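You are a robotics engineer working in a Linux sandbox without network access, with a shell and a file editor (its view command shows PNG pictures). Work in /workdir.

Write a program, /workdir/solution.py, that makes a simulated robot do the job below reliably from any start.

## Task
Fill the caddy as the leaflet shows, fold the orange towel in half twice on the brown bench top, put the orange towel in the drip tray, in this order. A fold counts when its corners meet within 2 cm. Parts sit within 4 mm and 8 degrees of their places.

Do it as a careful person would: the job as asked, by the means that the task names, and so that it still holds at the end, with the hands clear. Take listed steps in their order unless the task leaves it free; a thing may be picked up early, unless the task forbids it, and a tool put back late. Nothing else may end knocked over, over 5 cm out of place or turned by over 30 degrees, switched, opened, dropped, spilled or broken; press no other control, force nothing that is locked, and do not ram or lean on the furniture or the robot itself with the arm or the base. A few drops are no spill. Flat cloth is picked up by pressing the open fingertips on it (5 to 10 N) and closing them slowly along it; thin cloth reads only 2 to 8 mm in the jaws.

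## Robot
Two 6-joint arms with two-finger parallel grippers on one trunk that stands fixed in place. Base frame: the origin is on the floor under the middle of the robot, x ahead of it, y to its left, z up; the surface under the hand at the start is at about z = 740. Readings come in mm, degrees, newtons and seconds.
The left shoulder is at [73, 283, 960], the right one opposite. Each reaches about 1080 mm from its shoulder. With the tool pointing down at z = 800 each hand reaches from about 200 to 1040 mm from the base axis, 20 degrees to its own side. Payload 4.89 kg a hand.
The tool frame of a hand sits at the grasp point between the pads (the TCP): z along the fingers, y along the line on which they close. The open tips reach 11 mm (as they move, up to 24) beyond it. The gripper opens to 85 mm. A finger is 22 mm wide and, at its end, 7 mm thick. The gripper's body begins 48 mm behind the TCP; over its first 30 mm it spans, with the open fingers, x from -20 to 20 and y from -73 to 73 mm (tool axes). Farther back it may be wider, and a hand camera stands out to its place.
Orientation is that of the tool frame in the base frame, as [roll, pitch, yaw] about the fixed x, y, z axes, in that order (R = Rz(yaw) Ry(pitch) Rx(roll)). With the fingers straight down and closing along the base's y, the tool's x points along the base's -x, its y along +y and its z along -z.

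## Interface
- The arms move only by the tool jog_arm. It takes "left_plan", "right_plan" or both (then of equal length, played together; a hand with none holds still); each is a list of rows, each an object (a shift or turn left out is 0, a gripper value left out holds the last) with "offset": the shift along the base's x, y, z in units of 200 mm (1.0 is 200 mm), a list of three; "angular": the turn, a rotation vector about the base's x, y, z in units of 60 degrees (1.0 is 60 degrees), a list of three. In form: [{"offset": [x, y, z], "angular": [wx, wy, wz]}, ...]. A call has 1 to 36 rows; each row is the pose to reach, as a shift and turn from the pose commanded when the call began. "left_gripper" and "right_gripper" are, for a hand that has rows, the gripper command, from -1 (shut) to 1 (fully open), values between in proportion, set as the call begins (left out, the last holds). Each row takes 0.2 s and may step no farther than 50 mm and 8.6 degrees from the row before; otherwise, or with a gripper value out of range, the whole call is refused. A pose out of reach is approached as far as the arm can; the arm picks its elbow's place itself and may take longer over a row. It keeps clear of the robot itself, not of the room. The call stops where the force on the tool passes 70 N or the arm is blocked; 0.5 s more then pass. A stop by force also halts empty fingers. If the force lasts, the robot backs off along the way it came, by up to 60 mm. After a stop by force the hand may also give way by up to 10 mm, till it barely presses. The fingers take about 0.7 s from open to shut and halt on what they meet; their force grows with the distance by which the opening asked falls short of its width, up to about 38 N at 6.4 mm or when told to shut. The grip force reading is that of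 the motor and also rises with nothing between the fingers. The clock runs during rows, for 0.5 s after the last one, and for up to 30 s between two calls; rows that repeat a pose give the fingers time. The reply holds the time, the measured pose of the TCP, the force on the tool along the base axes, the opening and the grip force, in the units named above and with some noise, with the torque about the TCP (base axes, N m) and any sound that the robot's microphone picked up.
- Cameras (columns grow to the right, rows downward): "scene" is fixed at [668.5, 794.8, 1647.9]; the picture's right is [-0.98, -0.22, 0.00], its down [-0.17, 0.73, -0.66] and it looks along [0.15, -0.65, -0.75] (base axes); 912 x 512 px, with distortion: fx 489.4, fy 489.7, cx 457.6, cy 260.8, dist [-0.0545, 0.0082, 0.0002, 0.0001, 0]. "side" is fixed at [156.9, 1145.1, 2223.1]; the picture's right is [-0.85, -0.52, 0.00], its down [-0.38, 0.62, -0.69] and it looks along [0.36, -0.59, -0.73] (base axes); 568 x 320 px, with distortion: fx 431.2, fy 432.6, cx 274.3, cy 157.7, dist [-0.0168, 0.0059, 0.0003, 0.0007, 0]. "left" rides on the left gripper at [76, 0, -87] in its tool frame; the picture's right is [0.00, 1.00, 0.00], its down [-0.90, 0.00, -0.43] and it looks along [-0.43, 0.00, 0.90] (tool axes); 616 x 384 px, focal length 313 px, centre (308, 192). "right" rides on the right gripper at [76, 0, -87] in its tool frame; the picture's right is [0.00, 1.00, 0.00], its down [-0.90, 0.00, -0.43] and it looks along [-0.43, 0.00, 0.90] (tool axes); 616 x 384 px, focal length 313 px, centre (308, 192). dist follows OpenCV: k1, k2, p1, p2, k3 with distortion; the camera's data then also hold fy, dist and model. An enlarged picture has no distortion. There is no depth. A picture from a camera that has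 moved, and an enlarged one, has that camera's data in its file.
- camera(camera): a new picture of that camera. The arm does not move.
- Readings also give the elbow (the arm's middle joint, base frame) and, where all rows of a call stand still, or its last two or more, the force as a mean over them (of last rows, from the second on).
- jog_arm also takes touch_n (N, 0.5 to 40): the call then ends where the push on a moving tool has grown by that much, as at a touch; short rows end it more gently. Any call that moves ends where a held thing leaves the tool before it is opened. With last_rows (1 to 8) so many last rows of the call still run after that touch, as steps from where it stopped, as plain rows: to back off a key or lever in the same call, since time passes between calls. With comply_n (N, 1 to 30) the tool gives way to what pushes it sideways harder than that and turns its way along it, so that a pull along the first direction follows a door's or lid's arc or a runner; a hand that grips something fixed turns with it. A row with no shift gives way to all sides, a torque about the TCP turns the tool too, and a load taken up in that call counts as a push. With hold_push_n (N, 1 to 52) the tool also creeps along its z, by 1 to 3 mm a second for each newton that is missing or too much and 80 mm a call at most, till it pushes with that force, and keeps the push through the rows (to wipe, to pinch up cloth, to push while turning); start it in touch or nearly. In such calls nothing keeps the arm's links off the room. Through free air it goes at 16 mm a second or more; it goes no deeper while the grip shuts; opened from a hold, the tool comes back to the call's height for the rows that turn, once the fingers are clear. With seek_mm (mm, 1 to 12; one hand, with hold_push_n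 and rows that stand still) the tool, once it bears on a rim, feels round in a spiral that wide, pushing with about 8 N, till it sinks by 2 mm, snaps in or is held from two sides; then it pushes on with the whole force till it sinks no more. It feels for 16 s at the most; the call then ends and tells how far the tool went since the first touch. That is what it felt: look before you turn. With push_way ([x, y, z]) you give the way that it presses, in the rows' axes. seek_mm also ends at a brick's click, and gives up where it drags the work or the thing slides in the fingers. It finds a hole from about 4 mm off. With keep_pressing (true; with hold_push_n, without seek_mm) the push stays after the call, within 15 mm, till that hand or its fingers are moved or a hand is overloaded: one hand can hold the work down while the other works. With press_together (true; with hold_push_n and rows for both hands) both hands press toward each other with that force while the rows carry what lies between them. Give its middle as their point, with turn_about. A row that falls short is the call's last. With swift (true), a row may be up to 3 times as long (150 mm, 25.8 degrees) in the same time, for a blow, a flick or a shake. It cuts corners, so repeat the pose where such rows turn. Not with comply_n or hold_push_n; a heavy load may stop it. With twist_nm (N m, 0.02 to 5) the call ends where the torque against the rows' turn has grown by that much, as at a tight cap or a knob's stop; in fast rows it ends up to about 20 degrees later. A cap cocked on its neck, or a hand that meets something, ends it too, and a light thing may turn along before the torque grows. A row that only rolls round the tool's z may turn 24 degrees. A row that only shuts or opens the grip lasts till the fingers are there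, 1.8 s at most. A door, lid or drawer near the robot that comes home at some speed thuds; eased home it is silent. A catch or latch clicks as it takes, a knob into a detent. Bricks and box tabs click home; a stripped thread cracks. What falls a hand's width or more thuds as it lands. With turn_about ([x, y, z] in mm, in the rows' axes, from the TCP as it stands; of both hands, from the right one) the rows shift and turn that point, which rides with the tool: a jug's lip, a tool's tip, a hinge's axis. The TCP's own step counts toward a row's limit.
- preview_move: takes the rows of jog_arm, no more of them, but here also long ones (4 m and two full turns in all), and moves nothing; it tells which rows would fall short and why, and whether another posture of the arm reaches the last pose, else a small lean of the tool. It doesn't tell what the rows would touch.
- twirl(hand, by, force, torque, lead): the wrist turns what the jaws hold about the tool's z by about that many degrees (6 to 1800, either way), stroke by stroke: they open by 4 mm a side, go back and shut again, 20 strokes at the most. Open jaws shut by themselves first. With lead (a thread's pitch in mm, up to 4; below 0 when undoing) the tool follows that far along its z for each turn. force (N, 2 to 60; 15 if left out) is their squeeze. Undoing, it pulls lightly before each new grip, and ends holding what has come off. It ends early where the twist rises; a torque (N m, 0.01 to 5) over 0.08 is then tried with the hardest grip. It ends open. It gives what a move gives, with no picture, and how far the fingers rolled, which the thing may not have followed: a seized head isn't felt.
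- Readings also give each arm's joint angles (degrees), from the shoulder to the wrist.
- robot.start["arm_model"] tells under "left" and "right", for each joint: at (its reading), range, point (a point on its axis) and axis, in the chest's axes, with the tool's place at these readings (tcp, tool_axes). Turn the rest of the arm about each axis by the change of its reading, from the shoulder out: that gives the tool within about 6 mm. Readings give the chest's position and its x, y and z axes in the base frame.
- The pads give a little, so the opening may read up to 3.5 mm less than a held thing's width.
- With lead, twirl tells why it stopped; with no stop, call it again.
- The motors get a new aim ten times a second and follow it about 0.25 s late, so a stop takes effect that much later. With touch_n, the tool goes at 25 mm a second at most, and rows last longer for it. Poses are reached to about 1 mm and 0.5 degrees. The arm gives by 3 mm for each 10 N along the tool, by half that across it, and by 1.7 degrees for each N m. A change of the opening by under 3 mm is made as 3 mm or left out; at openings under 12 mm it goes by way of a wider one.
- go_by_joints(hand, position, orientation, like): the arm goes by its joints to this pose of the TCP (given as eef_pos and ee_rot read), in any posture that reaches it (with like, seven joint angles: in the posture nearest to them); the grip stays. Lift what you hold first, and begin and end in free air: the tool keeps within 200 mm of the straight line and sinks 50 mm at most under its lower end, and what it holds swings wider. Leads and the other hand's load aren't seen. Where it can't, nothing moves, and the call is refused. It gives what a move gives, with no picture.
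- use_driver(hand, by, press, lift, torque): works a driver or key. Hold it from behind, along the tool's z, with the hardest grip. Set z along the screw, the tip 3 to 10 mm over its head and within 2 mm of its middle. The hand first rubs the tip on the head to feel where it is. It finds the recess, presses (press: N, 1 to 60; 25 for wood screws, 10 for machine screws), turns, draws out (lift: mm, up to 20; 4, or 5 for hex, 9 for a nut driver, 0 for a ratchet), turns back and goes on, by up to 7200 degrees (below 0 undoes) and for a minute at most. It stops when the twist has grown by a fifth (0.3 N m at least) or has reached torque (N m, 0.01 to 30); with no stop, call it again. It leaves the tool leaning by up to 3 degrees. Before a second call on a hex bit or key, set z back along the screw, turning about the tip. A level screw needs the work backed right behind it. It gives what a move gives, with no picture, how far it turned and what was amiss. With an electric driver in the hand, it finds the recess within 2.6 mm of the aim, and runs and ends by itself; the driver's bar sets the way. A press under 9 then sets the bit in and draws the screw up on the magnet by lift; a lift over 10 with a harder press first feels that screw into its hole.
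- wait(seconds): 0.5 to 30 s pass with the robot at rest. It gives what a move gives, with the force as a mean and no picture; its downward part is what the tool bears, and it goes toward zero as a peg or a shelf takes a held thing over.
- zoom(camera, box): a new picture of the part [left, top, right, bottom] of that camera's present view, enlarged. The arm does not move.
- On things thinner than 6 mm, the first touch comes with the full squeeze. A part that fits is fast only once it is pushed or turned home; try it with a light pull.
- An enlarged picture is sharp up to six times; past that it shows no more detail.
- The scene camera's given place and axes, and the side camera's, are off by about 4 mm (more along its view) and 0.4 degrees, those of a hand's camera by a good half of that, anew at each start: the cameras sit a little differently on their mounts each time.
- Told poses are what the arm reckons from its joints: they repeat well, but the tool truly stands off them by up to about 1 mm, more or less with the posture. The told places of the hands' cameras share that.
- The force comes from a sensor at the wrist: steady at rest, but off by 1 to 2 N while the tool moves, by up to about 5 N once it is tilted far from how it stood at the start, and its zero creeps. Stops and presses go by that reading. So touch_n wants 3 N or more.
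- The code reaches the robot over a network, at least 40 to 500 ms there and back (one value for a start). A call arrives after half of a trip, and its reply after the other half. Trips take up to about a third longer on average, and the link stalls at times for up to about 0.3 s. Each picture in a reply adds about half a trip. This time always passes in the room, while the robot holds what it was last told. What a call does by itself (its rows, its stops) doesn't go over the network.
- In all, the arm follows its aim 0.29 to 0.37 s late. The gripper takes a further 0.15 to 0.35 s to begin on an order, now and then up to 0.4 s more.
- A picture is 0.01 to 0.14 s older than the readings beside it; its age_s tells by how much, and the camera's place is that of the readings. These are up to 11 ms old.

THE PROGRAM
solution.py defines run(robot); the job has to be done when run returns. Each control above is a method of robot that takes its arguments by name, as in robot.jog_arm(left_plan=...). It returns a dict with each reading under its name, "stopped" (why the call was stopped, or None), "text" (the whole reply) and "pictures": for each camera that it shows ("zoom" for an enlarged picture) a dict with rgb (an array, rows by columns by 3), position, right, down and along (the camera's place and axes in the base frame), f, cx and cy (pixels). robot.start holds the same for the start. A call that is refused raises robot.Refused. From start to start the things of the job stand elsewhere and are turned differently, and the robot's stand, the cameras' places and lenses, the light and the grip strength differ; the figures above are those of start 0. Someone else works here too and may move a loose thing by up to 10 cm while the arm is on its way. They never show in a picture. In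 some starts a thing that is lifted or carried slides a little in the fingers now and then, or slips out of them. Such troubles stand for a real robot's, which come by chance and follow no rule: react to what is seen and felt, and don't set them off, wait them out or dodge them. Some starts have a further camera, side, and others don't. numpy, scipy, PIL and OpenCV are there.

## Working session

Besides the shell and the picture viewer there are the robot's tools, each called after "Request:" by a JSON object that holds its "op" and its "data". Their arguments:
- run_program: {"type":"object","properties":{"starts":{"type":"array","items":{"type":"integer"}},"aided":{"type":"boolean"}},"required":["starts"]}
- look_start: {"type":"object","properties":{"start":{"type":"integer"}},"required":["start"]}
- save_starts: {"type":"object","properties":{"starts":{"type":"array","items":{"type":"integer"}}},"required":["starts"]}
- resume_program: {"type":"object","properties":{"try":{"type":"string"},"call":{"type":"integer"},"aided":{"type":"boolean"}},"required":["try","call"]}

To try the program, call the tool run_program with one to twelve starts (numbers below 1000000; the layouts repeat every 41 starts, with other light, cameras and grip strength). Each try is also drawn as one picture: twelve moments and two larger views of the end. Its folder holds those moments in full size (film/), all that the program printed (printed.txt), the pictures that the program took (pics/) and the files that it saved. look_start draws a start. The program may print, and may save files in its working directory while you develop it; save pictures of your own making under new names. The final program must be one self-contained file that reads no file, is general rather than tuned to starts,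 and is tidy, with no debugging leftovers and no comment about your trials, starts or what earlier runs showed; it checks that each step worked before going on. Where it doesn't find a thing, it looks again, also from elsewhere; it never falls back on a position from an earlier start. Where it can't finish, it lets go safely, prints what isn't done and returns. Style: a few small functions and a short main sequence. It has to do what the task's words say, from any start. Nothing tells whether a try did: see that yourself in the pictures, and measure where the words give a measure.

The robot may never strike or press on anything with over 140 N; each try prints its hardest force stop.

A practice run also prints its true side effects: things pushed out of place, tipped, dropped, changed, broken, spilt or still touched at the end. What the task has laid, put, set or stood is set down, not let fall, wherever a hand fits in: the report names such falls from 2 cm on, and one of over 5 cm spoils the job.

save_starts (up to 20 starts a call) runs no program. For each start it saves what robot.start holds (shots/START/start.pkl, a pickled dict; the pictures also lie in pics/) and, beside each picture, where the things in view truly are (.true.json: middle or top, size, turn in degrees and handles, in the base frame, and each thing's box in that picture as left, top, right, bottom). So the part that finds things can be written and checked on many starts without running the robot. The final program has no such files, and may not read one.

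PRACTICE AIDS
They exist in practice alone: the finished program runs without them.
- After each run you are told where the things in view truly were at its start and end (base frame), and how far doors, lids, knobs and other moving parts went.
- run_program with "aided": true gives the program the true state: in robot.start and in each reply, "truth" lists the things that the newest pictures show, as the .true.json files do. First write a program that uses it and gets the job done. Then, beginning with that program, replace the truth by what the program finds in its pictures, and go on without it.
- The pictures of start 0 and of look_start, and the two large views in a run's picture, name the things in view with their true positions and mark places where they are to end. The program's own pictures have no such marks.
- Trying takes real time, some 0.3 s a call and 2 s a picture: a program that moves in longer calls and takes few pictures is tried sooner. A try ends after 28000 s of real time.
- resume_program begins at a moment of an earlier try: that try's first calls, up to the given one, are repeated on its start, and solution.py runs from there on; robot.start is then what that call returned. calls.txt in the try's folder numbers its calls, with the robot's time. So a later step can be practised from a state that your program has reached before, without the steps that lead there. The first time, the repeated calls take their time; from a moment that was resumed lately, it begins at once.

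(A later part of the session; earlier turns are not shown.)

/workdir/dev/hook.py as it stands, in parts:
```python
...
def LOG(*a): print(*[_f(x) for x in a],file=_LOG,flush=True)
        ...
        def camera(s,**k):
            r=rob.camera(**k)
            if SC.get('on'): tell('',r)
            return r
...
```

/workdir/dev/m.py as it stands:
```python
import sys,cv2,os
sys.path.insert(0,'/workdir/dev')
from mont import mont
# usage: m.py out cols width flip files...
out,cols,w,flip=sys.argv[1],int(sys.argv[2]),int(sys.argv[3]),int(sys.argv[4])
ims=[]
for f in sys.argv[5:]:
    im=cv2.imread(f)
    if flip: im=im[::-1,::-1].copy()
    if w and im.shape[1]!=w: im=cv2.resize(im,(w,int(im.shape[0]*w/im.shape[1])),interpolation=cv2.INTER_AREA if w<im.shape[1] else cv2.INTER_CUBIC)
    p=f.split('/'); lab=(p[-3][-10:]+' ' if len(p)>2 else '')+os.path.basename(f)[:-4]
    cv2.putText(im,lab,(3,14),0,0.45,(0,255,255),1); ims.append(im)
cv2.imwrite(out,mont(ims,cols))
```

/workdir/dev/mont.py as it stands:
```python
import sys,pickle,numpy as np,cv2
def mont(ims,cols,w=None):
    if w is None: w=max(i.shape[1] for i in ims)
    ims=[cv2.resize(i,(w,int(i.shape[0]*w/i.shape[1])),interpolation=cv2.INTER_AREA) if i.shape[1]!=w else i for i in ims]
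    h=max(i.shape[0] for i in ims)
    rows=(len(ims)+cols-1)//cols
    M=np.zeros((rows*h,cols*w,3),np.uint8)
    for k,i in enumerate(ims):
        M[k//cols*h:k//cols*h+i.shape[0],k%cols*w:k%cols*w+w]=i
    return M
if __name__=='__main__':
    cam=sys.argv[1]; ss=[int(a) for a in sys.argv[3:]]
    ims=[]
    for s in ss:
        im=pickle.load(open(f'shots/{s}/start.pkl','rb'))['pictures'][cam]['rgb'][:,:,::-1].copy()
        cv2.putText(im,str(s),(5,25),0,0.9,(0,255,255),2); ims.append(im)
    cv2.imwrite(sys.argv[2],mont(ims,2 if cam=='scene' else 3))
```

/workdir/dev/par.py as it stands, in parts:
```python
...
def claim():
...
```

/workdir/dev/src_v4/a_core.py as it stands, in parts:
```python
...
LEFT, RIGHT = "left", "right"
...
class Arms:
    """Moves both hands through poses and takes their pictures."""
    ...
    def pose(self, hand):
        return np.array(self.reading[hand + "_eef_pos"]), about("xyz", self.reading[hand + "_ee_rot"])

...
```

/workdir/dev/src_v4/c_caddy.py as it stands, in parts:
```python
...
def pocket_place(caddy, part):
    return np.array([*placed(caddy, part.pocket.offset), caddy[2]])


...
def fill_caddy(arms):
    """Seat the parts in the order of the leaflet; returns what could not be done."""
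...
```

Request:
{"op": "run_program", "data": {"starts": [30,31,32,33,34,35,36,37,38,39,40]}}

```text
start 30: the program ran to its end; ended at 569 s after 263 calls; force stops 0; side effects: none; picture: runs/124_start30/film.png
truly, at the start (base frame, mm): mains filter middle [903.0, 213.0, 767.0], turned -90.0 degrees; grease tub middle [839.0, 527.0, 759.0], turned -77.0 degrees; blanking cap middle [840.0, 262.0, 750.0], turned -101.0 degrees; door catch middle [941.0, 326.0, 754.0], turned -70.0 degrees; sealed bearing middle [841.0, 345.0, 747.0], turned -82.0 degrees; thermostat middle [1010.0, 526.0, 755.0], turned -45.0 degrees; tape reel middle [931.0, 403.0, 748.0], turned -91.0 degrees; motor brush middle [926.0, 467.0, 754.0], turned -45.0 degrees; orange towel middle [805.0, -15.0, 744.0], its own corners [[671.0, -225.0, 743.0], [944.0, -225.0, 743.0], [953.0, 192.0, 743.0], [657.0, 194.0, 744.0]], 99% lying open; brown bench top top [960.0, 0.0, 740.0], turned -90.0 degrees; drip top [844.0, -361.0, 744.0], turned -83.0 degrees; spares caddy middle [710.0, 370.0, 748.0], turned -90.0 degrees
truly, at the end (base frame, mm): mains filter middle [758.0, 468.0, 777.0], turned -91.0 degrees; grease tub middle [759.0, 403.0, 768.0], turned -90.0 degrees; blanking cap middle [758.0, 338.0, 760.0], turned -101.0 degrees; door catch middle [759.0, 272.0, 764.0], turned -90.0 degrees; sealed bearing middle [680.0, 467.0, 757.0], turned -77.0 degrees; thermostat middle [680.0, 403.0, 765.0], turned -90.0 degrees; tape reel middle [679.0, 338.0, 758.0], turned -90.0 degrees; motor brush middle [681.0, 272.0, 764.0], turned -90.0 degrees; orange towel middle [855.0, -367.0, 756.0], its own corners [[767.0, -445.0, 747.0], [760.0, -446.0, 753.0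], [761.0, -442.0, 759.0], [769.0, -447.0, 765.0]], 26% lying open; brown bench top top [960.0, 0.0, 740.0], turned -90.0 degrees; drip top [844.0, -361.0, 744.0], turned -83.0 degrees; drip tray middle [844.0, -361.0, 752.0], turned -83.0 degrees; spares caddy middle [710.0, 370.0, 748.0], turned -90.0 degrees
The caddy is filled and the folded towel lies in the tray.

start 31: the program ran to its end; ended at 621 s after 277 calls; force stops 0; side effects: none; picture: runs/124_start31/film.png
truly, at the start (base frame, mm): mains filter middle [985.0, 246.0, 767.0], turned -74.0 degrees; grease tub middle [868.0, 543.0, 759.0], turned -71.0 degrees; blanking cap middle [844.0, 262.0, 750.0], turned -112.0 degrees; door catch middle [1032.0, 346.0, 754.0], turned -71.0 degrees; sealed bearing middle [863.0, 334.0, 747.0], turned -87.0 degrees; thermostat middle [934.0, 516.0, 755.0], turned -68.0 degrees; tape reel middle [953.0, 415.0, 748.0], turned -49.0 degrees; motor brush middle [961.0, 330.0, 754.0], turned -111.0 degrees; orange towel middle [805.0, -15.0, 744.0], its own corners [[671.0, -225.0, 743.0], [944.0, -225.0, 743.0], [953.0, 192.0, 743.0], [657.0, 194.0, 744.0]], 99% lying open; brown bench top top [960.0, 0.0, 740.0], turned -90.0 degrees; drip top [856.0, -353.0, 744.0], turned -88.0 degrees; spares caddy middle [710.0, 370.0, 748.0], turned -90.0 degrees; drip tray middle [856.0, -353.0, 752.0], turned -88.0 degrees
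truly, at the end (base frame, mm): mains filter middle [759.0, 468.0, 777.0], turned -90.0 degrees; grease tub middle [758.0, 403.0, 768.0], turned -91.0 degrees; blanking cap middle [757.0, 338.0, 760.0], turned -112.0 degrees; door catch middle [757.0, 273.0, 764.0], turned -90.0 degrees; sealed bearing middle [680.0, 467.0, 757.0], turned -90.0 degrees; thermostat middle [680.0, 403.0, 765.0], turned -90.0 degrees; tape reel middle [681.0, 338.0, 758.0], turned -48.0 degrees; motor brush middle [680.0, 273.0, 764.0], turned -90.0 degrees; orange towel middle [868.0, -359.0, 755.0], its own corners [[770.0, -426.0, 747.0], [768.0, -430.0, 753.0], [766.0, -429.0, 759.0], [778.0, -432.0, 766.0]], 26% lying open; brown bench top top [960.0, 0.0, 740.0], turned -90.0 degrees; drip top [856.0, -353.0, 744.0], turned -88.0 degrees; drip tray middle [856.0, -353.0, 752.0], turned -88.0 degrees; spares caddy middle [710.0, 370.0, 748.0], turned -90.0 degrees
The caddy is filled and the folded towel lies in the tray.

start 32: the program ran to its end; ended at 726 s after 350 calls; force stops 0; side effects: none; picture: runs/124_start32/film.png
truly, at the start (base frame, mm): mains filter middle [860.0, 221.0, 767.0], turned -98.0 degrees; grease tub middle [844.0, 487.0, 759.0], turned -64.0 degrees; blanking cap middle [847.0, 290.0, 750.0], turned -73.0 degrees; door catch middle [939.0, 249.0, 754.0], turned -77.0 degrees; sealed bearing middle [861.0, 351.0, 747.0], turned -98.0 degrees; thermostat middle [858.0, 548.0, 755.0], turned -83.0 degrees; tape reel middle [982.0, 444.0, 748.0], turned -79.0 degrees; motor brush middle [949.0, 341.0, 754.0], turned -54.0 degrees; orange towel middle [805.0, -15.0, 744.0], its own corners [[671.0, -225.0, 743.0],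 [944.0, -225.0, 743.0], [953.0, 192.0, 743.0], [657.0, 194.0, 744.0]], 99% lying open; brown bench top top [960.0, 0.0, 740.0], turned -90.0 degrees; drip top [781.0, -398.0, 744.0], turned -74.0 degrees; spares caddy middle [710.0, 370.0, 748.0], turned -90.0 degrees
truly, at the end (base frame, mm): mains filter middle [758.0, 467.0, 777.0], turned -90.0 degrees; grease tub middle [758.0, 403.0, 768.0], turned -89.0 degrees; blanking cap middle [757.0, 337.0, 760.0], turned -73.0 degrees; door catch middle [758.0, 271.0, 764.0], turned -90.0 degrees; sealed bearing middle [681.0, 468.0, 757.0], turned -100.0 degrees; thermostat middle [681.0, 403.0, 765.0], turned -90.0 degrees; tape reel middle [680.0, 338.0, 758.0], turned -79.0 degrees; motor brush middle [681.0, 273.0, 764.0], turned -90.0 degrees; orange towel middle [791.0, -405.0, 756.0], its own corners [[714.0, -497.0, 747.0], [709.0, -497.0, 752.0], [707.0, -492.0, 759.0], [717.0, -496.0, 765.0]], 26% lying open; brown bench top top [960.0, 0.0, 740.0], turned -90.0 degrees; drip top [781.0, -398.0, 744.0], turned -74.0 degrees; drip tray middle [781.0, -398.0, 752.0], turned -74.0 degrees; spares caddy middle [710.0, 370.0, 748.0], turned -90.0 degrees
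The caddy is filled and the folded towel lies in the tray.

start 33: the program ran to its end; ended at 515 s after 247 calls; force stops 0; side effects: none; picture: runs/124_start33/film.png
truly, at the start (base frame, mm): mains filter middle [1047.0, 137.0, 767.0], turned -98.0 degrees; grease tub middle [875.0, 505.0, 759.0], turned -74.0 degrees; blanking cap middle [857.0, 254.0, 750.0], turned -80.0 degrees; door catch middle [953.0, 269.0, 754.0], turned -88.0 degrees; sealed bearing middle [865.0, 339.0, 747.0], turned -72.0 degrees; thermostat middle [937.0, 504.0, 755.0], turned -88.0 degrees; tape reel middle [940.0, 428.0, 748.0], turned -99.0 degrees; motor brush middle [847.0, 412.0, 754.0], turned -67.0 degrees; orange towel middle [805.0, -15.0, 744.0], its own corners [[671.0, -225.0, 743.0], [944.0, -225.0, 743.0], [953.0, 192.0, 743.0], [657.0, 194.0, 744.0]], 99% lying open; brown bench top top [960.0, 0.0, 740.0], turned -90.0 degrees; drip top [756.0, -410.0, 744.0], turned -95.0 degrees; spares caddy middle [710.0, 370.0, 748.0], turned -90.0 degrees
truly, at the end (base frame, mm): mains filter middle [757.0, 468.0, 777.0], turned -87.0 degrees; grease tub middle [758.0, 403.0, 768.0], turned -90.0 degrees; blanking cap middle [757.0, 338.0, 760.0], turned -80.0 degrees; door catch middle [758.0, 272.0, 764.0], turned -90.0 degrees; sealed bearing middle [680.0, 468.0, 757.0], turned -73.0 degrees; thermostat middle [681.0, 403.0, 765.0], turned -90.0 degrees; tape reel middle [681.0, 339.0, 758.0], turned -99.0 degrees; motor brush middle [680.0, 272.0, 764.0], turned -90.0 degrees; orange towel middle [768.0, -421.0, 755.0], its own corners [[665.0, -479.0, 747.0], [661.0, -479.0, 753.0], [659.0, -477.0, 758.0], [670.0, -483.0,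 765.0]], 26% lying open; brown bench top top [960.0, 0.0, 740.0], turned -90.0 degrees; drip top [756.0, -410.0, 744.0], turned -95.0 degrees; drip tray middle [756.0, -410.0, 752.0], turned -95.0 degrees; spares caddy middle [710.0, 370.0, 748.0], turned -90.0 degrees
The caddy is filled and the folded towel lies in the tray.

start 34: the program ran to its end; ended at 566 s after 246 calls; force stops 0; side effects: none; picture: runs/124_start34/film.png
truly, at the start (base frame, mm): mains filter middle [985.0, 201.0, 767.0], turned -76.0 degrees; grease tub middle [880.0, 511.0, 759.0], turned -107.0 degrees; blanking cap middle [847.0, 272.0, 750.0], turned -75.0 degrees; door catch middle [956.0, 299.0, 754.0], turned -61.0 degrees; sealed bearing middle [841.0, 355.0, 747.0], turned -82.0 degrees; thermostat middle [963.0, 514.0, 755.0], turned -43.0 degrees; tape reel middle [937.0, 390.0, 748.0], turned -106.0 degrees; motor brush middle [877.0, 438.0, 754.0], turned -83.0 degrees; orange towel middle [805.0, -15.0, 744.0], its own corners [[671.0, -225.0, 743.0], [944.0, -225.0, 743.0], [953.0, 192.0, 743.0], [657.0, 194.0, 744.0]], 99% lying open; brown bench top top [960.0, 0.0, 740.0], turned -90.0 degrees; drip top [869.0, -422.0, 744.0], turned -93.0 degrees; spares caddy middle [710.0, 370.0, 748.0], turned -90.0 degrees
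truly, at the end (base frame, mm): mains filter middle [758.0, 467.0, 777.0], turned -91.0 degrees; grease tub middle [758.0, 402.0, 768.0], turned -89.0 degrees; blanking cap middle [757.0, 338.0, 760.0], turned -75.0 degrees; door catch middle [758.0, 273.0, 764.0], turned -90.0 degrees; sealed bearing middle [680.0, 468.0, 757.0], turned -81.0 degrees; thermostat middle [680.0, 403.0, 765.0], turned -88.0 degrees; tape reel middle [681.0, 338.0, 758.0], turned -106.0 degrees; motor brush middle [680.0, 272.0, 764.0], turned -90.0 degrees; orange towel middle [878.0, -425.0, 755.0], its own corners [[777.0, -487.0, 747.0], [772.0, -486.0, 753.0], [771.0, -485.0, 759.0], [780.0, -491.0, 765.0]], 26% lying open; brown bench top top [960.0, 0.0, 740.0], turned -90.0 degrees; drip top [869.0, -422.0, 744.0], turned -93.0 degrees; drip tray middle [869.0, -422.0, 752.0], turned -93.0 degrees; spares caddy middle [710.0, 370.0, 748.0], turned -90.0 degrees
The caddy is filled and the folded towel lies in the tray.

start 35: the program ran to its end; ended at 643 s after 252 calls; force stops 0; side effects: none; picture: runs/124_start35/film.png
truly, at the start (base frame, mm): mains filter middle [932.0, 255.0, 767.0], turned -86.0 degrees; grease tub middle [881.0, 537.0, 759.0], turned -81.0 degrees; blanking cap middle [850.0, 256.0, 750.0], turned -109.0 degrees; door catch middle [926.0, 322.0, 754.0], turned -95.0 degrees; sealed bearing middle [853.0, 355.0, 747.0], turned -83.0 degrees; thermostat middle [957.0, 504.0, 755.0], turned -92.0 degrees; tape reel middle [940.0, 421.0, 748.0], turned -78.0 degrees; motor brush middle [872.0, 448.0, 754.0], turned -87.0 degrees; orange towel middle [805.0, -15.0, 744.0], its own corners [[671.0, -225.0, 743.0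], [944.0, -225.0, 743.0], [953.0, 192.0, 743.0], [657.0, 194.0, 744.0]], 99% lying open; brown bench top top [960.0, 0.0, 740.0], turned -90.0 degrees; drip top [865.0, -429.0, 744.0], turned -77.0 degrees; spares caddy middle [710.0, 370.0, 748.0], turned -90.0 degrees; leaflet middle [1093.0, 309.0, 873.0], turned -89.0 degrees
truly, at the end (base frame, mm): mains filter middle [758.0, 468.0, 777.0], turned -89.0 degrees; grease tub middle [758.0, 403.0, 768.0], turned -89.0 degrees; blanking cap middle [758.0, 338.0, 760.0], turned -109.0 degrees; door catch middle [758.0, 272.0, 764.0], turned -90.0 degrees; sealed bearing middle [680.0, 468.0, 757.0], turned -83.0 degrees; thermostat middle [679.0, 403.0, 765.0], turned -91.0 degrees; tape reel middle [680.0, 337.0, 758.0], turned -80.0 degrees; motor brush middle [680.0, 272.0, 764.0], turned -90.0 degrees; orange towel middle [883.0, -435.0, 756.0], its own corners [[804.0, -523.0, 747.0], [800.0, -524.0, 753.0], [797.0, -525.0, 759.0], [810.0, -526.0, 765.0]], 27% lying open; brown bench top top [960.0, 0.0, 740.0], turned -90.0 degrees; drip top [865.0, -429.0, 744.0], turned -77.0 degrees; drip tray middle [865.0, -429.0, 752.0], turned -77.0 degrees; spares caddy middle [710.0, 370.0, 748.0], turned -90.0 degrees; leaflet middle [1093.0, 309.0, 873.0], turned -89.0 degrees
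The caddy is filled and the folded towel lies in the tray.

start 36: the program ran to its end; ended at 569 s after 269 calls; force stops 0; side effects: none; picture: runs/124_start36/film.png
truly, at the start (base frame, mm): mains filter middle [959.0, 253.0, 767.0], turned -84.0 degrees; grease tub middle [868.0, 487.0, 759.0], turned -80.0 degrees; blanking cap middle [854.0, 287.0, 750.0], turned -86.0 degrees; door catch middle [938.0, 336.0, 754.0], turned -68.0 degrees; sealed bearing middle [853.0, 355.0, 747.0], turned -95.0 degrees; thermostat middle [888.0, 547.0, 755.0], turned -67.0 degrees; tape reel middle [950.0, 430.0, 748.0], turned -90.0 degrees; motor brush middle [869.0, 425.0, 754.0], turned -84.0 degrees; orange towel middle [805.0, -15.0, 744.0], its own corners [[671.0, -225.0, 743.0], [945.0, -224.0, 743.0], [953.0, 193.0, 743.0], [657.0, 195.0, 744.0]], 99% lying open; brown bench top top [960.0, 0.0, 740.0], turned -90.0 degrees; drip top [913.0, -416.0, 744.0], turned -107.0 degrees
truly, at the end (base frame, mm): mains filter middle [757.0, 468.0, 777.0], turned -91.0 degrees; grease tub middle [758.0, 402.0, 768.0], turned -89.0 degrees; blanking cap middle [758.0, 337.0, 760.0], turned -85.0 degrees; door catch middle [759.0, 274.0, 764.0], turned -90.0 degrees; sealed bearing middle [679.0, 466.0, 757.0], turned -95.0 degrees; thermostat middle [679.0, 404.0, 765.0], turned -89.0 degrees; tape reel middle [680.0, 338.0, 758.0], turned -90.0 degrees; motor brush middle [680.0, 273.0, 764.0], turned -90.0 degrees; orange towel middle [921.0, -423.0, 755.0], its own corners [[806.0, -457.0, 747.0], [803.0, -456.0, 753.0], [802.0, -455.0, 759.0], [812.0, -464.0, 765.0]], 26% lying open; brown bench top top [960.0, 0.0, 740.0],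 turned -90.0 degrees; drip top [913.0, -416.0, 744.0], turned -107.0 degrees; spares caddy middle [710.0, 370.0, 748.0], turned -90.0 degrees; drip tray middle [913.0, -416.0, 752.0], turned -107.0 degrees
The caddy is filled and the folded towel lies in the tray.

start 37: the program ran to its end; ended at 589 s after 241 calls; force stops 0; side effects: none; picture: runs/124_start37/film.png
truly, at the start (base frame, mm): mains filter middle [979.0, 223.0, 767.0], turned -71.0 degrees; grease tub middle [850.0, 532.0, 759.0], turned -55.0 degrees; blanking cap middle [856.0, 223.0, 750.0], turned -83.0 degrees; door catch middle [983.0, 330.0, 754.0], turned -83.0 degrees; sealed bearing middle [829.0, 332.0, 747.0], turned -89.0 degrees; thermostat middle [977.0, 514.0, 755.0], turned -65.0 degrees; tape reel middle [964.0, 419.0, 748.0], turned -76.0 degrees; motor brush middle [861.0, 433.0, 754.0], turned -91.0 degrees; orange towel middle [805.0, -15.0, 744.0], its own corners [[671.0, -225.0, 743.0], [944.0, -225.0, 743.0], [953.0, 192.0, 743.0], [657.0, 194.0, 744.0]], 99% lying open; brown bench top top [960.0, 0.0, 740.0], turned -90.0 degrees; drip top [879.0, -405.0, 744.0], turned -77.0 degrees; spares caddy middle [710.0, 370.0, 748.0], turned -90.0 degrees; drip tray middle [879.0, -405.0, 752.0], turned -77.0 degrees
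truly, at the end (base frame, mm): mains filter middle [759.0, 468.0, 777.0], turned -89.0 degrees; grease tub middle [758.0, 403.0, 768.0], turned -91.0 degrees; blanking cap middle [757.0, 338.0, 760.0], turned -83.0 degrees; door catch middle [759.0, 273.0, 764.0], turned -89.0 degrees; sealed bearing middle [681.0, 468.0, 757.0], turned -88.0 degrees; thermostat middle [680.0, 403.0, 765.0], turned -89.0 degrees; tape reel middle [680.0, 338.0, 758.0], turned -76.0 degrees; motor brush middle [680.0, 273.0, 764.0], turned -90.0 degrees; orange towel middle [890.0, -408.0, 756.0], its own corners [[812.0, -497.0, 747.0], [806.0, -496.0, 752.0], [805.0, -494.0, 759.0], [813.0, -498.0, 765.0]], 26% lying open; brown bench top top [960.0, 0.0, 740.0], turned -90.0 degrees; drip top [879.0, -405.0, 744.0], turned -77.0 degrees; spares caddy middle [710.0, 370.0, 748.0], turned -90.0 degrees; drip tray middle [879.0, -405.0, 752.0], turned -77.0 degrees
The caddy is filled and the folded towel lies in the tray.

start 38: the program ran to its end; ended at 538 s after 242 calls; force stops 0; side effects: none; picture: runs/124_start38/film.png
truly, at the start (base frame, mm): mains filter middle [911.0, 241.0, 767.0], turned -80.0 degrees; grease tub middle [884.0, 506.0, 759.0], turned -87.0 degrees; blanking cap middle [828.0, 253.0, 750.0], turned -74.0 degrees; door catch middle [962.0, 300.0, 754.0], turned -74.0 degrees; sealed bearing middle [874.0, 344.0, 747.0], turned -85.0 degrees; thermostat middle [968.0, 538.0, 755.0], turned -80.0 degrees; tape reel middle [919.0, 431.0, 748.0], turned -84.0 degrees; motor brush middle [854.0, 424.0, 754.0], turned -88.0 degrees; orange towel middle [805.0, -15.0, 744.0], its own corners [[671.0, -225.0, 743.0],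 [944.0, -225.0, 743.0], [953.0, 192.0, 743.0], [657.0, 194.0, 744.0]], 99% lying open; brown bench top top [960.0, 0.0, 740.0], turned -90.0 degrees; drip top [803.0, -393.0, 744.0], turned -73.0 degrees; spares caddy middle [710.0, 370.0, 748.0], turned -90.0 degrees
truly, at the end (base frame, mm): mains filter middle [759.0, 467.0, 777.0], turned -91.0 degrees; grease tub middle [759.0, 403.0, 768.0], turned -90.0 degrees; blanking cap middle [757.0, 337.0, 760.0], turned -75.0 degrees; door catch middle [758.0, 273.0, 764.0], turned -90.0 degrees; sealed bearing middle [681.0, 468.0, 757.0], turned -86.0 degrees; thermostat middle [680.0, 403.0, 765.0], turned -90.0 degrees; tape reel middle [680.0, 338.0, 758.0], turned -84.0 degrees; motor brush middle [679.0, 273.0, 764.0], turned -90.0 degrees; orange towel middle [813.0, -400.0, 755.0], its own corners [[738.0, -492.0, 747.0], [732.0, -493.0, 753.0], [733.0, -493.0, 759.0], [745.0, -495.0, 765.0]], 27% lying open; brown bench top top [960.0, 0.0, 740.0], turned -90.0 degrees; drip top [803.0, -393.0, 744.0], turned -73.0 degrees; drip tray middle [803.0, -393.0, 752.0], turned -73.0 degrees; spares caddy middle [710.0, 370.0, 748.0], turned -90.0 degrees
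The caddy is filled and the folded towel lies in the tray.

start 39: the program ran to its end; ended at 613 s after 264 calls; force stops 0; side effects: none; picture: runs/124_start39/film.png
truly, at the start (base frame, mm): mains filter middle [936.0, 273.0, 767.0], turned -54.0 degrees; grease tub middle [856.0, 487.0, 759.0], turned -80.0 degrees; blanking cap middle [834.0, 274.0, 750.0], turned -86.0 degrees; door catch middle [943.0, 341.0, 754.0], turned -86.0 degrees; sealed bearing middle [860.0, 348.0, 747.0], turned -78.0 degrees; thermostat middle [942.0, 494.0, 755.0], turned -58.0 degrees; tape reel middle [940.0, 421.0, 748.0], turned -78.0 degrees; motor brush middle [825.0, 416.0, 754.0], turned -82.0 degrees; orange towel middle [805.0, -15.0, 744.0], its own corners [[671.0, -225.0, 743.0], [944.0, -225.0, 743.0], [953.0, 192.0, 743.0], [657.0, 194.0, 744.0]], 99% lying open; brown bench top top [960.0, 0.0, 740.0], turned -90.0 degrees; drip top [895.0, -441.0, 744.0], turned -106.0 degrees; spares caddy middle [710.0, 370.0, 748.0], turned -90.0 degrees
truly, at the end (base frame, mm): mains filter middle [759.0, 468.0, 777.0], turned -90.0 degrees; grease tub middle [759.0, 403.0, 768.0], turned -89.0 degrees; blanking cap middle [758.0, 338.0, 760.0], turned -86.0 degrees; door catch middle [758.0, 273.0, 764.0], turned -90.0 degrees; sealed bearing middle [680.0, 466.0, 757.0], turned -80.0 degrees; thermostat middle [680.0, 403.0, 765.0], turned -90.0 degrees; tape reel middle [681.0, 339.0, 758.0], turned -78.0 degrees; motor brush middle [680.0, 272.0, 764.0], turned -90.0 degrees; orange towel middle [899.0, -445.0, 756.0], its own corners [[788.0, -485.0, 747.0], [784.0, -482.0, 753.0], [782.0, -481.0, 759.0], [790.0, -489.0,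 765.0]], 26% lying open; brown bench top top [960.0, 0.0, 740.0], turned -90.0 degrees; drip top [895.0, -441.0, 744.0], turned -106.0 degrees; spares caddy middle [710.0, 370.0, 748.0], turned -90.0 degrees; drip tray middle [895.0, -441.0, 752.0], turned -106.0 degrees
The caddy is filled and the folded towel lies in the tray.

start 40: the program ran to its end; ended at 590 s after 305 calls; force stops 0; side effects: none; picture: runs/124_start40/film.png
truly, at the start (base frame, mm): mains filter middle [910.0, 258.0, 767.0], turned -98.0 degrees; grease tub middle [834.0, 521.0, 759.0], turned -72.0 degrees; blanking cap middle [837.0, 242.0, 750.0], turned -66.0 degrees; door catch middle [934.0, 344.0, 754.0], turned -84.0 degrees; sealed bearing middle [848.0, 348.0, 747.0], turned -94.0 degrees; thermostat middle [961.0, 494.0, 755.0], turned -58.0 degrees; tape reel middle [970.0, 424.0, 748.0], turned -82.0 degrees; motor brush middle [879.0, 437.0, 754.0], turned -82.0 degrees; orange towel middle [805.0, -15.0, 744.0], its own corners [[671.0, -225.0, 743.0], [944.0, -225.0, 743.0], [953.0, 192.0, 743.0], [657.0, 194.0, 744.0]], 99% lying open; brown bench top top [960.0, 0.0, 740.0], turned -90.0 degrees; drip top [792.0, -421.0, 744.0], turned -86.0 degrees; spares caddy middle [710.0, 370.0, 748.0], turned -90.0 degrees
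truly, at the end (base frame, mm): mains filter middle [758.0, 467.0, 777.0], turned -91.0 degrees; grease tub middle [758.0, 403.0, 768.0], turned -90.0 degrees; blanking cap middle [758.0, 337.0, 760.0], turned -67.0 degrees; door catch middle [759.0, 273.0, 764.0], turned -90.0 degrees; sealed bearing middle [680.0, 467.0, 757.0], turned -94.0 degrees; thermostat middle [680.0, 403.0, 765.0], turned -90.0 degrees; tape reel middle [678.0, 339.0, 761.0], turned -91.0 degrees; motor brush middle [680.0, 272.0, 764.0], turned -90.0 degrees; orange towel middle [805.0, -426.0, 755.0], its own corners [[711.0, -498.0, 747.0], [707.0, -499.0, 753.0], [705.0, -499.0, 759.0], [716.0, -502.0, 765.0]], 26% lying open; brown bench top top [960.0, 0.0, 740.0], turned -90.0 degrees; drip top [792.0, -421.0, 744.0], turned -86.0 degrees; drip tray middle [792.0, -421.0, 752.0], turned -86.0 degrees; spares caddy middle [710.0, 370.0, 748.0], turned -90.0 degrees
The caddy is filled and the folded towel lies in the tray.
```

```bash
cd /workdir; head -5 runs/124_start40/calls.txt; sed -n 130,235p runs/124_start40/calls.txt | cut -c1-200; ls runs/124_start40/pics | tail -40
```

```text
1 1.4 s jog_arm
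2 1.5 s camera
3 3.8 s jog_arm
4 3.9 s camera
5 7.3 s jog_arm
130 278.6 s jog_arm
131 279.6 s jog_arm
132 282.0 s jog_arm
133 283.7 s jog_arm
134 284.7 s jog_arm
135 286.3 s jog_arm
136 286.4 s zoom
137 290.1 s jog_arm
138 290.2 s camera
139 293.2 s jog_arm
140 293.4 s zoom
141 296.5 s jog_arm
142 296.5 s zoom
143 299.0 s jog_arm
144 299.1 s zoom
145 300.8 s jog_arm
146 302.4 s jog_arm
147 304.4 s jog_arm
148 310.3 s jog_arm
149 311.3 s jog_arm
150 313.3 s jog_arm
151 314.1 s jog_arm
152 315.1 s jog_arm
153 317.2 s jog_arm
154 318.1 s jog_arm
155 319.1 s jog_arm
156 321.0 s jog_arm
157 321.8 s jog_arm
158 322.8 s jog_arm
159 324.8 s jog_arm
160 325.6 s jog_arm
161 326.6 s jog_arm
162 328.6 s jog_arm
163 329.4 s jog_arm
164 330.4 s jog_arm
165 332.4 s jog_arm
166 333.2 s jog_arm
167 334.2 s jog_arm
168 336.3 s jog_arm
169 337.2 s jog_arm
170 338.2 s jog_arm
171 340.2 s jog_arm
172 341.0 s jog_arm
173 342.0 s jog_arm
174 343.8 s jog_arm
175 344.6 s jog_arm
176 345.6 s jog_arm
177 347.3 s jog_arm
178 348.2 s jog_arm
179 349.2 s jog_arm
180 351.3 s jog_arm
181 352.1 s jog_arm
182 353.2 s jog_arm
183 355.2 s jog_arm
184 356.1 s jog_arm
185 357.1 s jog_arm
186 358.9 s jog_arm
187 359.8 s jog_arm
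188 360.9 s jog_arm
189 362.6 s jog_arm
190 363.5 s jog_arm
191 364.5 s jog_arm
192 366.6 s jog_arm
193 367.4 s jog_arm
194 373.3 s jog_arm
195 374.3 s jog_arm
196 375.8 s jog_arm
197 377.5 s jog_arm
198 378.5 s jog_arm
199 381.1 s jog_arm
200 381.1 s camera
201 384.5 s jog_arm
202 384.6 s zoom
203 387.7 s jog_arm
204 387.7 s zoom
205 390.2 s jog_arm
206 390.3 s zoom
207 392.0 s jog_arm
208 393.6 s jog_arm
209 395.7 s jog_arm
210 401.6 s jog_arm
211 402.6 s jog_arm
212 404.7 s jog_arm
213 406.4 s jog_arm
214 407.4 s jog_arm
215 408.4 s jog_arm
216 408.5 s zoom
217 410.8 s jog_arm
218 413.1 s jog_arm
219 416.5 s jog_arm
220 416.6 s zoom
221 417.7 s jog_arm
222 417.7 s zoom
223 421.5 s jog_arm
224 423.3 s jog_arm
225 424.6 s jog_arm
226 427.0 s jog_arm
227 429.2 s jog_arm
228 430.7 s jog_arm
229 434.5 s jog_arm
230 436.9 s jog_arm
231 437.0 s zoom
232 440.7 s jog_arm
233 442.0 s jog_arm
234 443.2 s jog_arm
235 445.4 s jog_arm
236_zoom.json
236_zoom.png
238_zoom.json
238_zoom.png
240_zoom.json
240_zoom.png
251_zoom.json
251_zoom.png
256_zoom.json
256_zoom.png
258_zoom.json
258_zoom.png
267_zoom.json
267_zoom.png
281_zoom.json
281_zoom.png
292_zoom.json
292_zoom.png
294_zoom.json
294_zoom.png
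302_zoom.json
302_zoom.png
310_zoom.json
310_zoom.png
312_zoom.json
312_zoom.png
314_right.json
314_right.png
317_zoom.json
317_zoom.png
319_zoom.json
319_zoom.png
321_zoom.json
321_zoom.png
331_zoom.json
331_zoom.png
337_zoom.json
337_zoom.png
346_right.json
346_right.png
```

```bash
cd /workdir; cat dev/x11.py; cat dev/sl.py; cat dev/b.sh; cat dev/x1.py
```

```text
_stow=stow
def stow(arms,part,caddy,spots):
    try: r=_stow(arms,part,caddy,spots)
    except Slip: r=False
    t=[t for t in arms.robot.camera(camera=LEFT)['truth'] if t['name']==part.name]
    if t: LOG('STATE',part.name.split()[-1],'m9',int(r),(t[0]['centre'][:2]-pocket_place(caddy,part)[:2]).round(1),'T%d'%t[0]['tilt'])
    return r
def run(robot):
    claim(); arms=Arms(robot); print(fill_caddy(arms))
import sys,glob
for d in sorted(glob.glob('/workdir/runs/'+sys.argv[1]+'_*')):
    L=open(d+'/log.txt').read().split('\n'); S={}
    for l in L:
        if l.startswith('STATE'): w=l.split(); S.setdefault(w[1],[]).append(' '.join(w[2:]))
    print(d[-3:])
    for k,v in S.items():
        if len(v)>2 or v[-1].split()[1]=='0': print('   ',k,' | '.join(x[3:] for x in v), v[0][:2])
#!/bin/bash
cd /workdir; cat src/a_core.py src/b_things.py src/c_caddy.py src/d_towel.py src/e_main.py dev/hook.py dev/par.py ${1:-dev/x1.py} > solution.py; python3 -c "import ast;ast.parse(open('solution.py').read())"
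_run=run
def run(robot):
    claim(); _run(robot)
```

```bash
cd /workdir; ls runs/124_start40/pics | grep png | tr '\n' ' '; echo; ls runs/124_start32/pics | grep png | tr '\n' ' '; cat dev/hook.py | head -60
```

```text
000_left.png 000_right.png 000_scene.png 000_side.png 002_left.png 004_left.png 007_left.png 009_left.png 012_left.png 014_left.png 017_zoom.png 020_zoom.png 022_zoom.png 035_zoom.png 037_left.png 040_zoom.png 043_zoom.png 045_zoom.png 058_zoom.png 061_left.png 063_zoom.png 066_zoom.png 068_zoom.png 081_zoom.png 083_left.png 085_zoom.png 088_zoom.png 090_zoom.png 102_zoom.png 105_left.png 107_zoom.png 110_zoom.png 112_zoom.png 123_zoom.png 125_left.png 128_zoom.png 131_zoom.png 133_zoom.png 144_zoom.png 146_left.png 149_zoom.png 151_zoom.png 153_zoom.png 165_zoom.png 167_left.png 169_zoom.png 171_zoom.png 173_zoom.png 234_left.png 236_zoom.png 238_zoom.png 240_zoom.png 251_zoom.png 256_zoom.png 258_zoom.png 267_zoom.png 281_zoom.png 292_zoom.png 294_zoom.png 302_zoom.png 310_zoom.png 312_zoom.png 314_right.png 317_zoom.png 319_zoom.png 321_zoom.png 331_zoom.png 337_zoom.png 346_right.png 
000_left.png 000_right.png 000_scene.png 000_side.png 002_left.png 004_left.png 007_left.png 009_left.png 012_left.png 014_left.png 017_zoom.png 020_zoom.png 022_zoom.png 035_zoom.png 038_left.png 040_zoom.png 043_zoom.png 045_zoom.png 058_zoom.png 061_left.png 063_zoom.png 066_zoom.png 068_zoom.png 080_zoom.png 083_left.png 085_zoom.png 088_zoom.png 090_zoom.png 101_zoom.png 104_left.png 106_zoom.png 109_zoom.png 111_zoom.png 120_left.png 122_zoom.png 125_zoom.png 127_zoom.png 138_zoom.png 140_left.png 143_zoom.png 145_zoom.png 147_zoom.png 150_left.png 152_zoom.png 154_zoom.png 157_zoom.png 217_left.png 219_zoom.png 222_zoom.png 224_zoom.png 253_zoom.png 256_left.png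 258_zoom.png 260_zoom.png 262_zoom.png 282_zoom.png 284_left.png 287_zoom.png 289_zoom.png 291_zoom.png 301_zoom.png 306_zoom.png 308_zoom.png 317_zoom.png 330_zoom.png 341_zoom.png 343_zoom.png 352_zoom.png 359_zoom.png 361_right.png 364_zoom.png 366_zoom.png 376_zoom.png 382_zoom.png 391_right.png 

def _f(v):
    if isinstance(v,Thing): return v.name
    if isinstance(v,Shape): return {300:'FLAT',154:'STRIP',157:'STACK',230:'TRAY'}[v.sides[0]]
    if isinstance(v,(tuple,list,np.ndarray)): return '['+' '.join(_f(x) for x in v)+']'
    if isinstance(v,(float,np.floating)): return f'{v:.2f}' if abs(v)<1 else f'{v:.0f}' if abs(v)>20 else f'{v:.1f}'
    return str(v)
_LOG=open('log.txt','w')
def LOG(*a): print(*[_f(x) for x in a],file=_LOG,flush=True)
SC={}
def spread(C): return round(max(np.linalg.norm((a-c)[:2]) for a in C for c in C),1)
def tell(tag,r):
    for t in r.get('truth',[]):
        if t['name']=='drip': SC['tray']=np.array([*t['top'][:2],t['yaw']+90])
    for t in r.get('truth',[]):
        if 'towel' in t['name']:
            C=np.array(t['own_corners']); LOG('   TRUE',tag,C.astype(int),'top',t['top_z'],*(['spread',spread(C)] if spread(C)<100 else [])); return C
_play=Arms.play
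def play(self,rows,grip=None,**o):
    ok=_play(self,rows,grip,**o); r=self.reading
    for ln in r['text'].split('\n'):
        if 'as much as was asked' not in ln and 'stops so far' not in ln and 'touch' not in ln and not any(ln.startswith(k) for k in('time','left_','right_','chest','left joints','right joints')): LOG('    #',r['time'],ln[:160])
    if grip==0: LOG('grip',*[self.opening(h) for h in rows[0]])
    if 'touch_n' in o: LOG('  touch',self.pose(list(rows[0])[0])[0])
    return ok
Arms.play=play
def _picture(self,hand,box=None,_p=Arms.picture):
    class R:
        def zoom(s,**k):
            r=rob.zoom(**k)
            if SC.get('on'): tell('',r)
            return r
        def camera(s,**k):
            r=rob.camera(**k)
            if SC.get('on'): tell('',r)
            return r
    rob=self.robot; self.robot=R()
    try: return _p(self,hand,box)
    finally: self.robot=rob
Arms.picture=_picture
def _wrap(name,pre=None,post=None):
    f=globals()[name]
    def g(*a,**k):
        if pre: LOG(*pre(*a,**k))
        try: r=f(*a,**k)
        except Trouble as t:
            if not hasattr(t,'seen'): t.seen=1; LOG('!',name,t)
            raise
        if post: LOG(*post(r,*a,**k))
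        return r
    globals()[name]=g
def _on(*a): SC['on']=1; return ['@towel']
_wrap('find_caddy',post=lambda r,*a:['caddy',r])
_wrap('calibrate',post=lambda r,a,c:['calibrate',r,a.correction[LEFT]])
_wrap('stow',lambda a,p,*x:['=====',p.name,a.reading['time']],lambda r,*a:['stowed',r])
_wrap('find_parts',post=lambda r,*a:['parts',*['%s@%.0f,%.0f'%(p.name[-4:],*x[:2]) for p,x,f in r]])
_wrap('choose_grasp',post=lambda r,*a:['grasp',list(r)])
_wrap('inspect',post=lambda r,a,p,g,pl,fl:['inspect',r,None if r is None else r-pl])
_wrap('take',post=lambda r,*a:['pick True'])
```

```bash
cd /workdir; d=runs/124_start40/pics; python3 dev/m.py v/a.png 3 420 0 $d/169_zoom.png $d/171_zoom.png $d/173_zoom.png $d/236_zoom.png $d/238_zoom.png $d/240_zoom.png $d/251_zoom.png $d/234_left.png $d/167_left.png; sed -n 105,130p runs/124_start40/calls.txt | tr '\n' ';'
```

```text
105 228.8 s jog_arm;106 228.9 s zoom;107 230.8 s jog_arm;108 230.8 s zoom;109 233.4 s jog_arm;110 235.4 s jog_arm;111 236.8 s jog_arm;112 240.3 s jog_arm;113 241.3 s jog_arm;114 243.8 s jog_arm;115 245.4 s jog_arm;116 246.5 s jog_arm;117 248.1 s jog_arm;118 248.1 s zoom;119 252.1 s jog_arm;120 252.2 s camera;121 255.3 s jog_arm;122 255.3 s zoom;123 263.2 s jog_arm;124 263.2 s zoom;125 265.5 s jog_arm;126 265.6 s zoom;127 267.6 s jog_arm;128 269.7 s jog_arm;129 270.9 s jog_arm;130 278.6 s jog_arm;
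```

View /workdir/v/a.png

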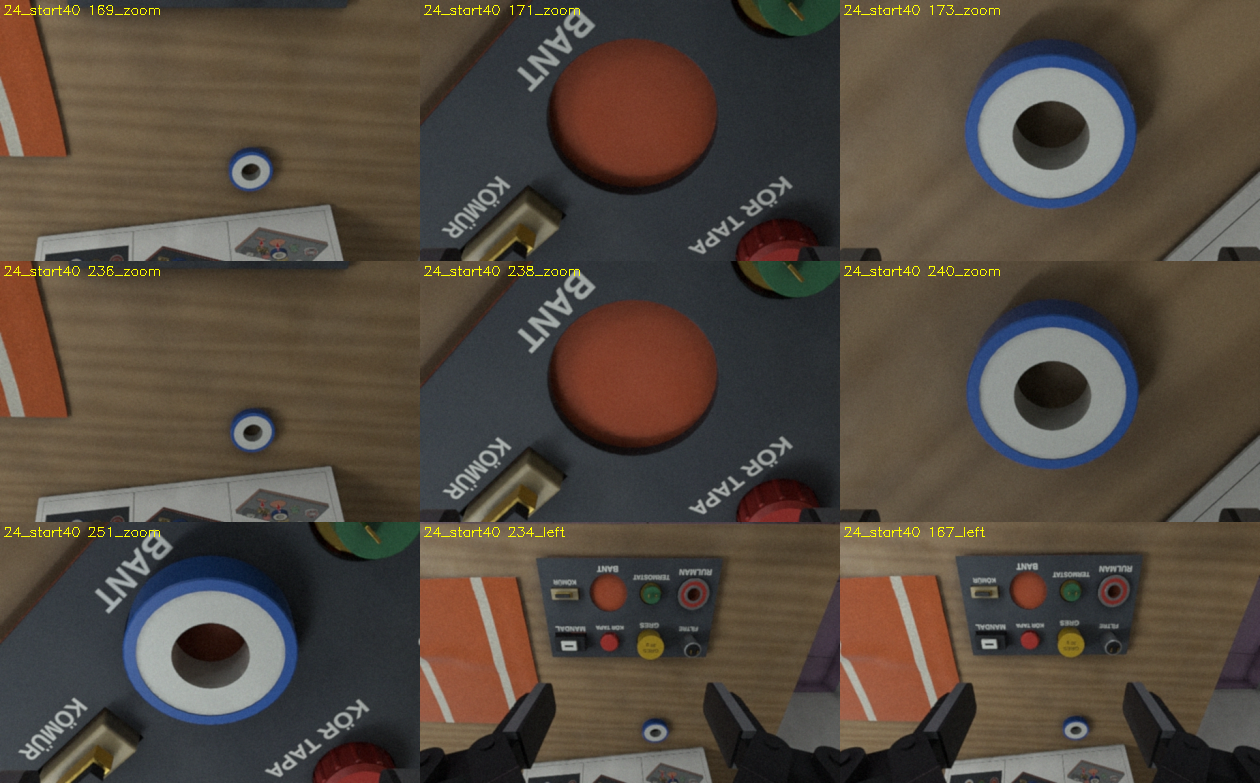

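```bash
cd /workdir; sed -n 60,100p dev/hook.py; cat dev/par.py | head -30; cat dev/x10.py; cat > dev/x12.py <<'F'
CUR={}
def TRUTH(arms,tag):
    part,caddy=CUR['part'],CUR['caddy']
    t=[t for t in arms.robot.camera(camera='scene').get('truth',[]) if t['name']==part.name] or [t for t in arms.robot.camera(camera=LEFT).get('truth',[]) if t['name']==part.name]
    if t:
        t=t[0]; p,r=arms.pose(LEFT)
        LOG('   TRUE',tag,str((np.array(t['centre'][:2])-pocket_place(np.array([710,370,0]),part)[:2]).round(1)),'z%.1f'%t['centre'][2],'T%.1f'%t['tilt'],'inhand',str(r.inv().apply(np.array(t['centre'])-p).round(1)),'F',str(arms.reading['left_contact_force']),'M',str(arms.reading['left_ft_torque']))
_stow=stow
def stow(arms,part,caddy,spots):
    CUR.update(part=part,caddy=caddy)
    try: r=_stow(arms,part,caddy,spots)
    except Slip: r=False
    TRUTH(arms,'end')
    return r
_td=touch_down
def touch_down(arms,pose,clearance):
    h=_td(arms,pose,clearance); TRUTH(arms,'tap h=%.1f'%h); return h
_take=take
def take(arms,*a):
    r=_take(arms,*a); TRUTH(arms,'taken'); return r
def run(robot):
    claim(); arms=Arms(robot); print(fill_caddy(arms))
F
dev/b.sh dev/x12.py
```

```text
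_wrap('take',post=lambda r,*a:['pick True'])
_wrap('front_edge',_on,lambda r,a:['edge',r])
_wrap('find_towel',post=lambda r,a:['towel',r[0],*r[1]])
_wrap('find_end',post=lambda r,a,s,e,d=330:['end' if d==330 else 'lower',r])
_wrap('find_tray',post=lambda r,a:['tray',r[0],SC.get('tray',r[0])-r[0],*(r[1] or [])])
_wrap('patch',post=lambda r,e,c,m,z,**k:['  follow',*(r or [None])[1:]] if k else ['']) if 0 else None
_wrap('follow_tray',post=lambda r,a,p:['followed',r-p])
_wrap('smooth',lambda *a:['@smooth'])
_wrap('first_fold',post=lambda *a:['@fold1'])
_wrap('turn_strip',post=lambda *a:['@turned'])
_wrap('second_fold',post=lambda *a:['@fold2'])
_wrap('carry_to_tray',post=lambda *a:['@laid'])
_wrap('fold_towel'); _wrap('put_in_tray')
_patch=patch
def patch(*a,**k):
    r=_patch(*a,**k)
    if 'bridge' in k: LOG('  follow',*(r or [0,None])[1:])
    return r
def _seats(r,arms):
    if 'truth' not in arms.robot.start: return ['filled',r]
    T={t['name']:t for t in arms.robot.camera(camera=LEFT)['truth']}; c=T['spares caddy']; c=np.array([*c['centre'][:2],c['yaw']+90]); out=['seats caddy',c]
    for p in PARTS:
        t=T.get(p.name)
        out.append(p.name[-4:]+':'+('?' if not t else '%.1f,%.0f,%d%s'%(np.hypot(*(t['centre'][:2]-pocket_place(c,p)[:2])),wrap(t['yaw']+90-c[2],p.period) if p.period else 0,t['foot_top_z'][0]-750,'T%d'%t['tilt'] if t['tilt'] else '')))
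    return out
_wrap('fill_caddy',post=_seats)
_wrap('touch_down',post=lambda r,*a:['felt',r])
_wrap('confirm',post=lambda r,a,*x:['confirm',r,round(float(a.correction[LEFT][0]),2)])
class P:
    drag=None; skew=0.4; over=(20,-20,0); popen=38; pmax=7.8; short=7; dy=-4; aside2=-15; cstep=35
    rise=((10,60,52),(95,160,35),(155,235,25)); lay=((125,235,30),(125,185,30),(65,160,32),(5,110,42),(-30,65,55),(-45,34,60))
def claim():
    import os
    for f in sorted(os.listdir('/workdir/jobs')):
        try:
            t=open('/workdir/jobs/'+f).read(); os.remove('/workdir/jobs/'+f)
        except OSError: continue
        d={}; exec(t,{},d)
        for k,v in d.items(): setattr(P,k,v)
        LOG('JOB',t.strip()); return
_insert=insert; _stow=stow
def stow(arms,part,caddy,spots):
    SC['first']=not spots and PARTS.index(part) in P.drop; SC['mode']=P.drop.get(PARTS.index(part),9); SC['name']=part.name
    try: r=_stow(arms,part,caddy,spots)
    except Slip: r=False
    t=[t for t in arms.robot.camera(camera=LEFT)['truth'] if t['name']==part.name]
    if t: LOG('STATE',part.name.split()[-1],'m%d'%SC['mode'],int(r),(t[0]['centre'][:2]-pocket_place(caddy,part)[:2]).round(1),'T%d'%t[0]['tilt'])
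    return r
_route=choose_route
def choose_route(*a):
    r=_route(*a)
    if SC['first'] and not SC.get('cut')==SC['name']:
        SC['cut']=SC['name']
        return r[:[None,-2,-4][SC['mode']]] or r[:1]
    return r
def insert(arms,grasp,goal,tol):
    if not SC['first']: return _insert(arms,grasp,goal,tol)
    if SC['mode']==0: arms.go(LEFT,shifted(grasp_pose(grasp,goal,POCKET_FLOOR),UP*9),rest=1)
    arms.stay([LEFT],3,grip=grasp.width+9); return False
def run(robot):
    claim(); arms=Arms(robot); print(fill_caddy(arms))
```

Request:
{"op": "run_program", "data": {"starts": [40,32], "aided": true}}

```text
start 40: the program ran to its end; ended at 323 s after 188 calls; force stops 0; side effects: none; picture: runs/125_start40/film.png
truly, at the start (base frame, mm): mains filter middle [910.0, 258.0, 767.0], turned -98.0 degrees; grease tub middle [834.0, 521.0, 759.0], turned -72.0 degrees; blanking cap middle [837.0, 242.0, 750.0], turned -66.0 degrees; door catch middle [934.0, 344.0, 754.0], turned -84.0 degrees; sealed bearing middle [848.0, 348.0, 747.0], turned -94.0 degrees; thermostat middle [961.0, 494.0, 755.0], turned -58.0 degrees; tape reel middle [970.0, 424.0, 748.0], turned -82.0 degrees; motor brush middle [879.0, 437.0, 754.0], turned -82.0 degrees; orange towel middle [805.0, -15.0, 744.0], its own corners [[671.0, -225.0, 743.0], [944.0, -225.0, 743.0], [953.0, 192.0, 743.0], [657.0, 194.0, 744.0]], 99% lying open; brown bench top top [960.0, 0.0, 740.0], turned -90.0 degrees; drip top [792.0, -421.0, 744.0], turned -86.0 degrees; spares caddy middle [710.0, 370.0, 748.0], turned -90.0 degrees
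truly, at the end (base frame, mm): mains filter middle [759.0, 467.0, 777.0], turned -91.0 degrees; grease tub middle [757.0, 403.0, 768.0], turned -89.0 degrees; blanking cap middle [757.0, 337.0, 760.0], turned -66.0 degrees; door catch middle [759.0, 272.0, 764.0], turned -90.0 degrees; sealed bearing middle [680.0, 467.0, 757.0], turned -94.0 degrees; thermostat middle [681.0, 403.0, 765.0], turned -89.0 degrees; tape reel middle [679.0, 338.0, 758.0], turned -88.0 degrees; motor brush middle [681.0, 271.0, 764.0], turned -90.0 degrees; orange towel middle [805.0, -15.0, 744.0], its own corners [[671.0, -225.0, 743.0], [944.0, -225.0, 743.0], [953.0, 192.0, 743.0], [657.0, 194.0, 744.0]], 99% lying open; brown bench top top [960.0, 0.0, 740.0], turned -90.0 degrees; drip top [792.0, -421.0, 744.0], turned -86.0 degrees; spares caddy middle [710.0, 370.0, 748.0], turned -90.0 degrees
[]

start 32: the program ran to its end; ended at 453 s after 268 calls; force stops 0; side effects: none; picture: runs/125_start32/film.png
truly, at the start (base frame, mm): mains filter middle [860.0, 221.0, 767.0], turned -98.0 degrees; grease tub middle [844.0, 487.0, 759.0], turned -64.0 degrees; blanking cap middle [847.0, 290.0, 750.0], turned -73.0 degrees; door catch middle [939.0, 249.0, 754.0], turned -77.0 degrees; sealed bearing middle [861.0, 351.0, 747.0], turned -98.0 degrees; thermostat middle [858.0, 548.0, 755.0], turned -83.0 degrees; tape reel middle [982.0, 444.0, 748.0], turned -79.0 degrees; motor brush middle [949.0, 341.0, 754.0], turned -54.0 degrees; orange towel middle [805.0, -15.0, 744.0], its own corners [[671.0, -225.0, 743.0], [944.0, -225.0, 743.0], [953.0, 192.0, 743.0], [657.0, 194.0, 744.0]], 99% lying open; brown bench top top [960.0, 0.0, 740.0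], turned -90.0 degrees; drip top [781.0, -398.0, 744.0], turned -74.0 degrees; spares caddy middle [710.0, 370.0, 748.0], turned -90.0 degrees
truly, at the end (base frame, mm): mains filter middle [758.0, 468.0, 777.0], turned -88.0 degrees; grease tub middle [757.0, 403.0, 768.0], turned -89.0 degrees; blanking cap middle [756.0, 337.0, 760.0], turned -80.0 degrees; door catch middle [758.0, 273.0, 764.0], turned -90.0 degrees; sealed bearing middle [679.0, 468.0, 757.0], turned -98.0 degrees; thermostat middle [679.0, 403.0, 765.0], turned -89.0 degrees; tape reel middle [681.0, 337.0, 758.0], turned -80.0 degrees; motor brush middle [680.0, 272.0, 764.0], turned -90.0 degrees; orange towel middle [805.0, -15.0, 744.0], its own corners [[671.0, -225.0, 743.0], [944.0, -225.0, 743.0], [953.0, 192.0, 743.0], [657.0, 194.0, 744.0]], 99% lying open; brown bench top top [960.0, 0.0, 740.0], turned -90.0 degrees; drip top [781.0, -398.0, 744.0], turned -74.0 degrees; spares caddy middle [710.0, 370.0, 748.0], turned -90.0 degrees
[]
```

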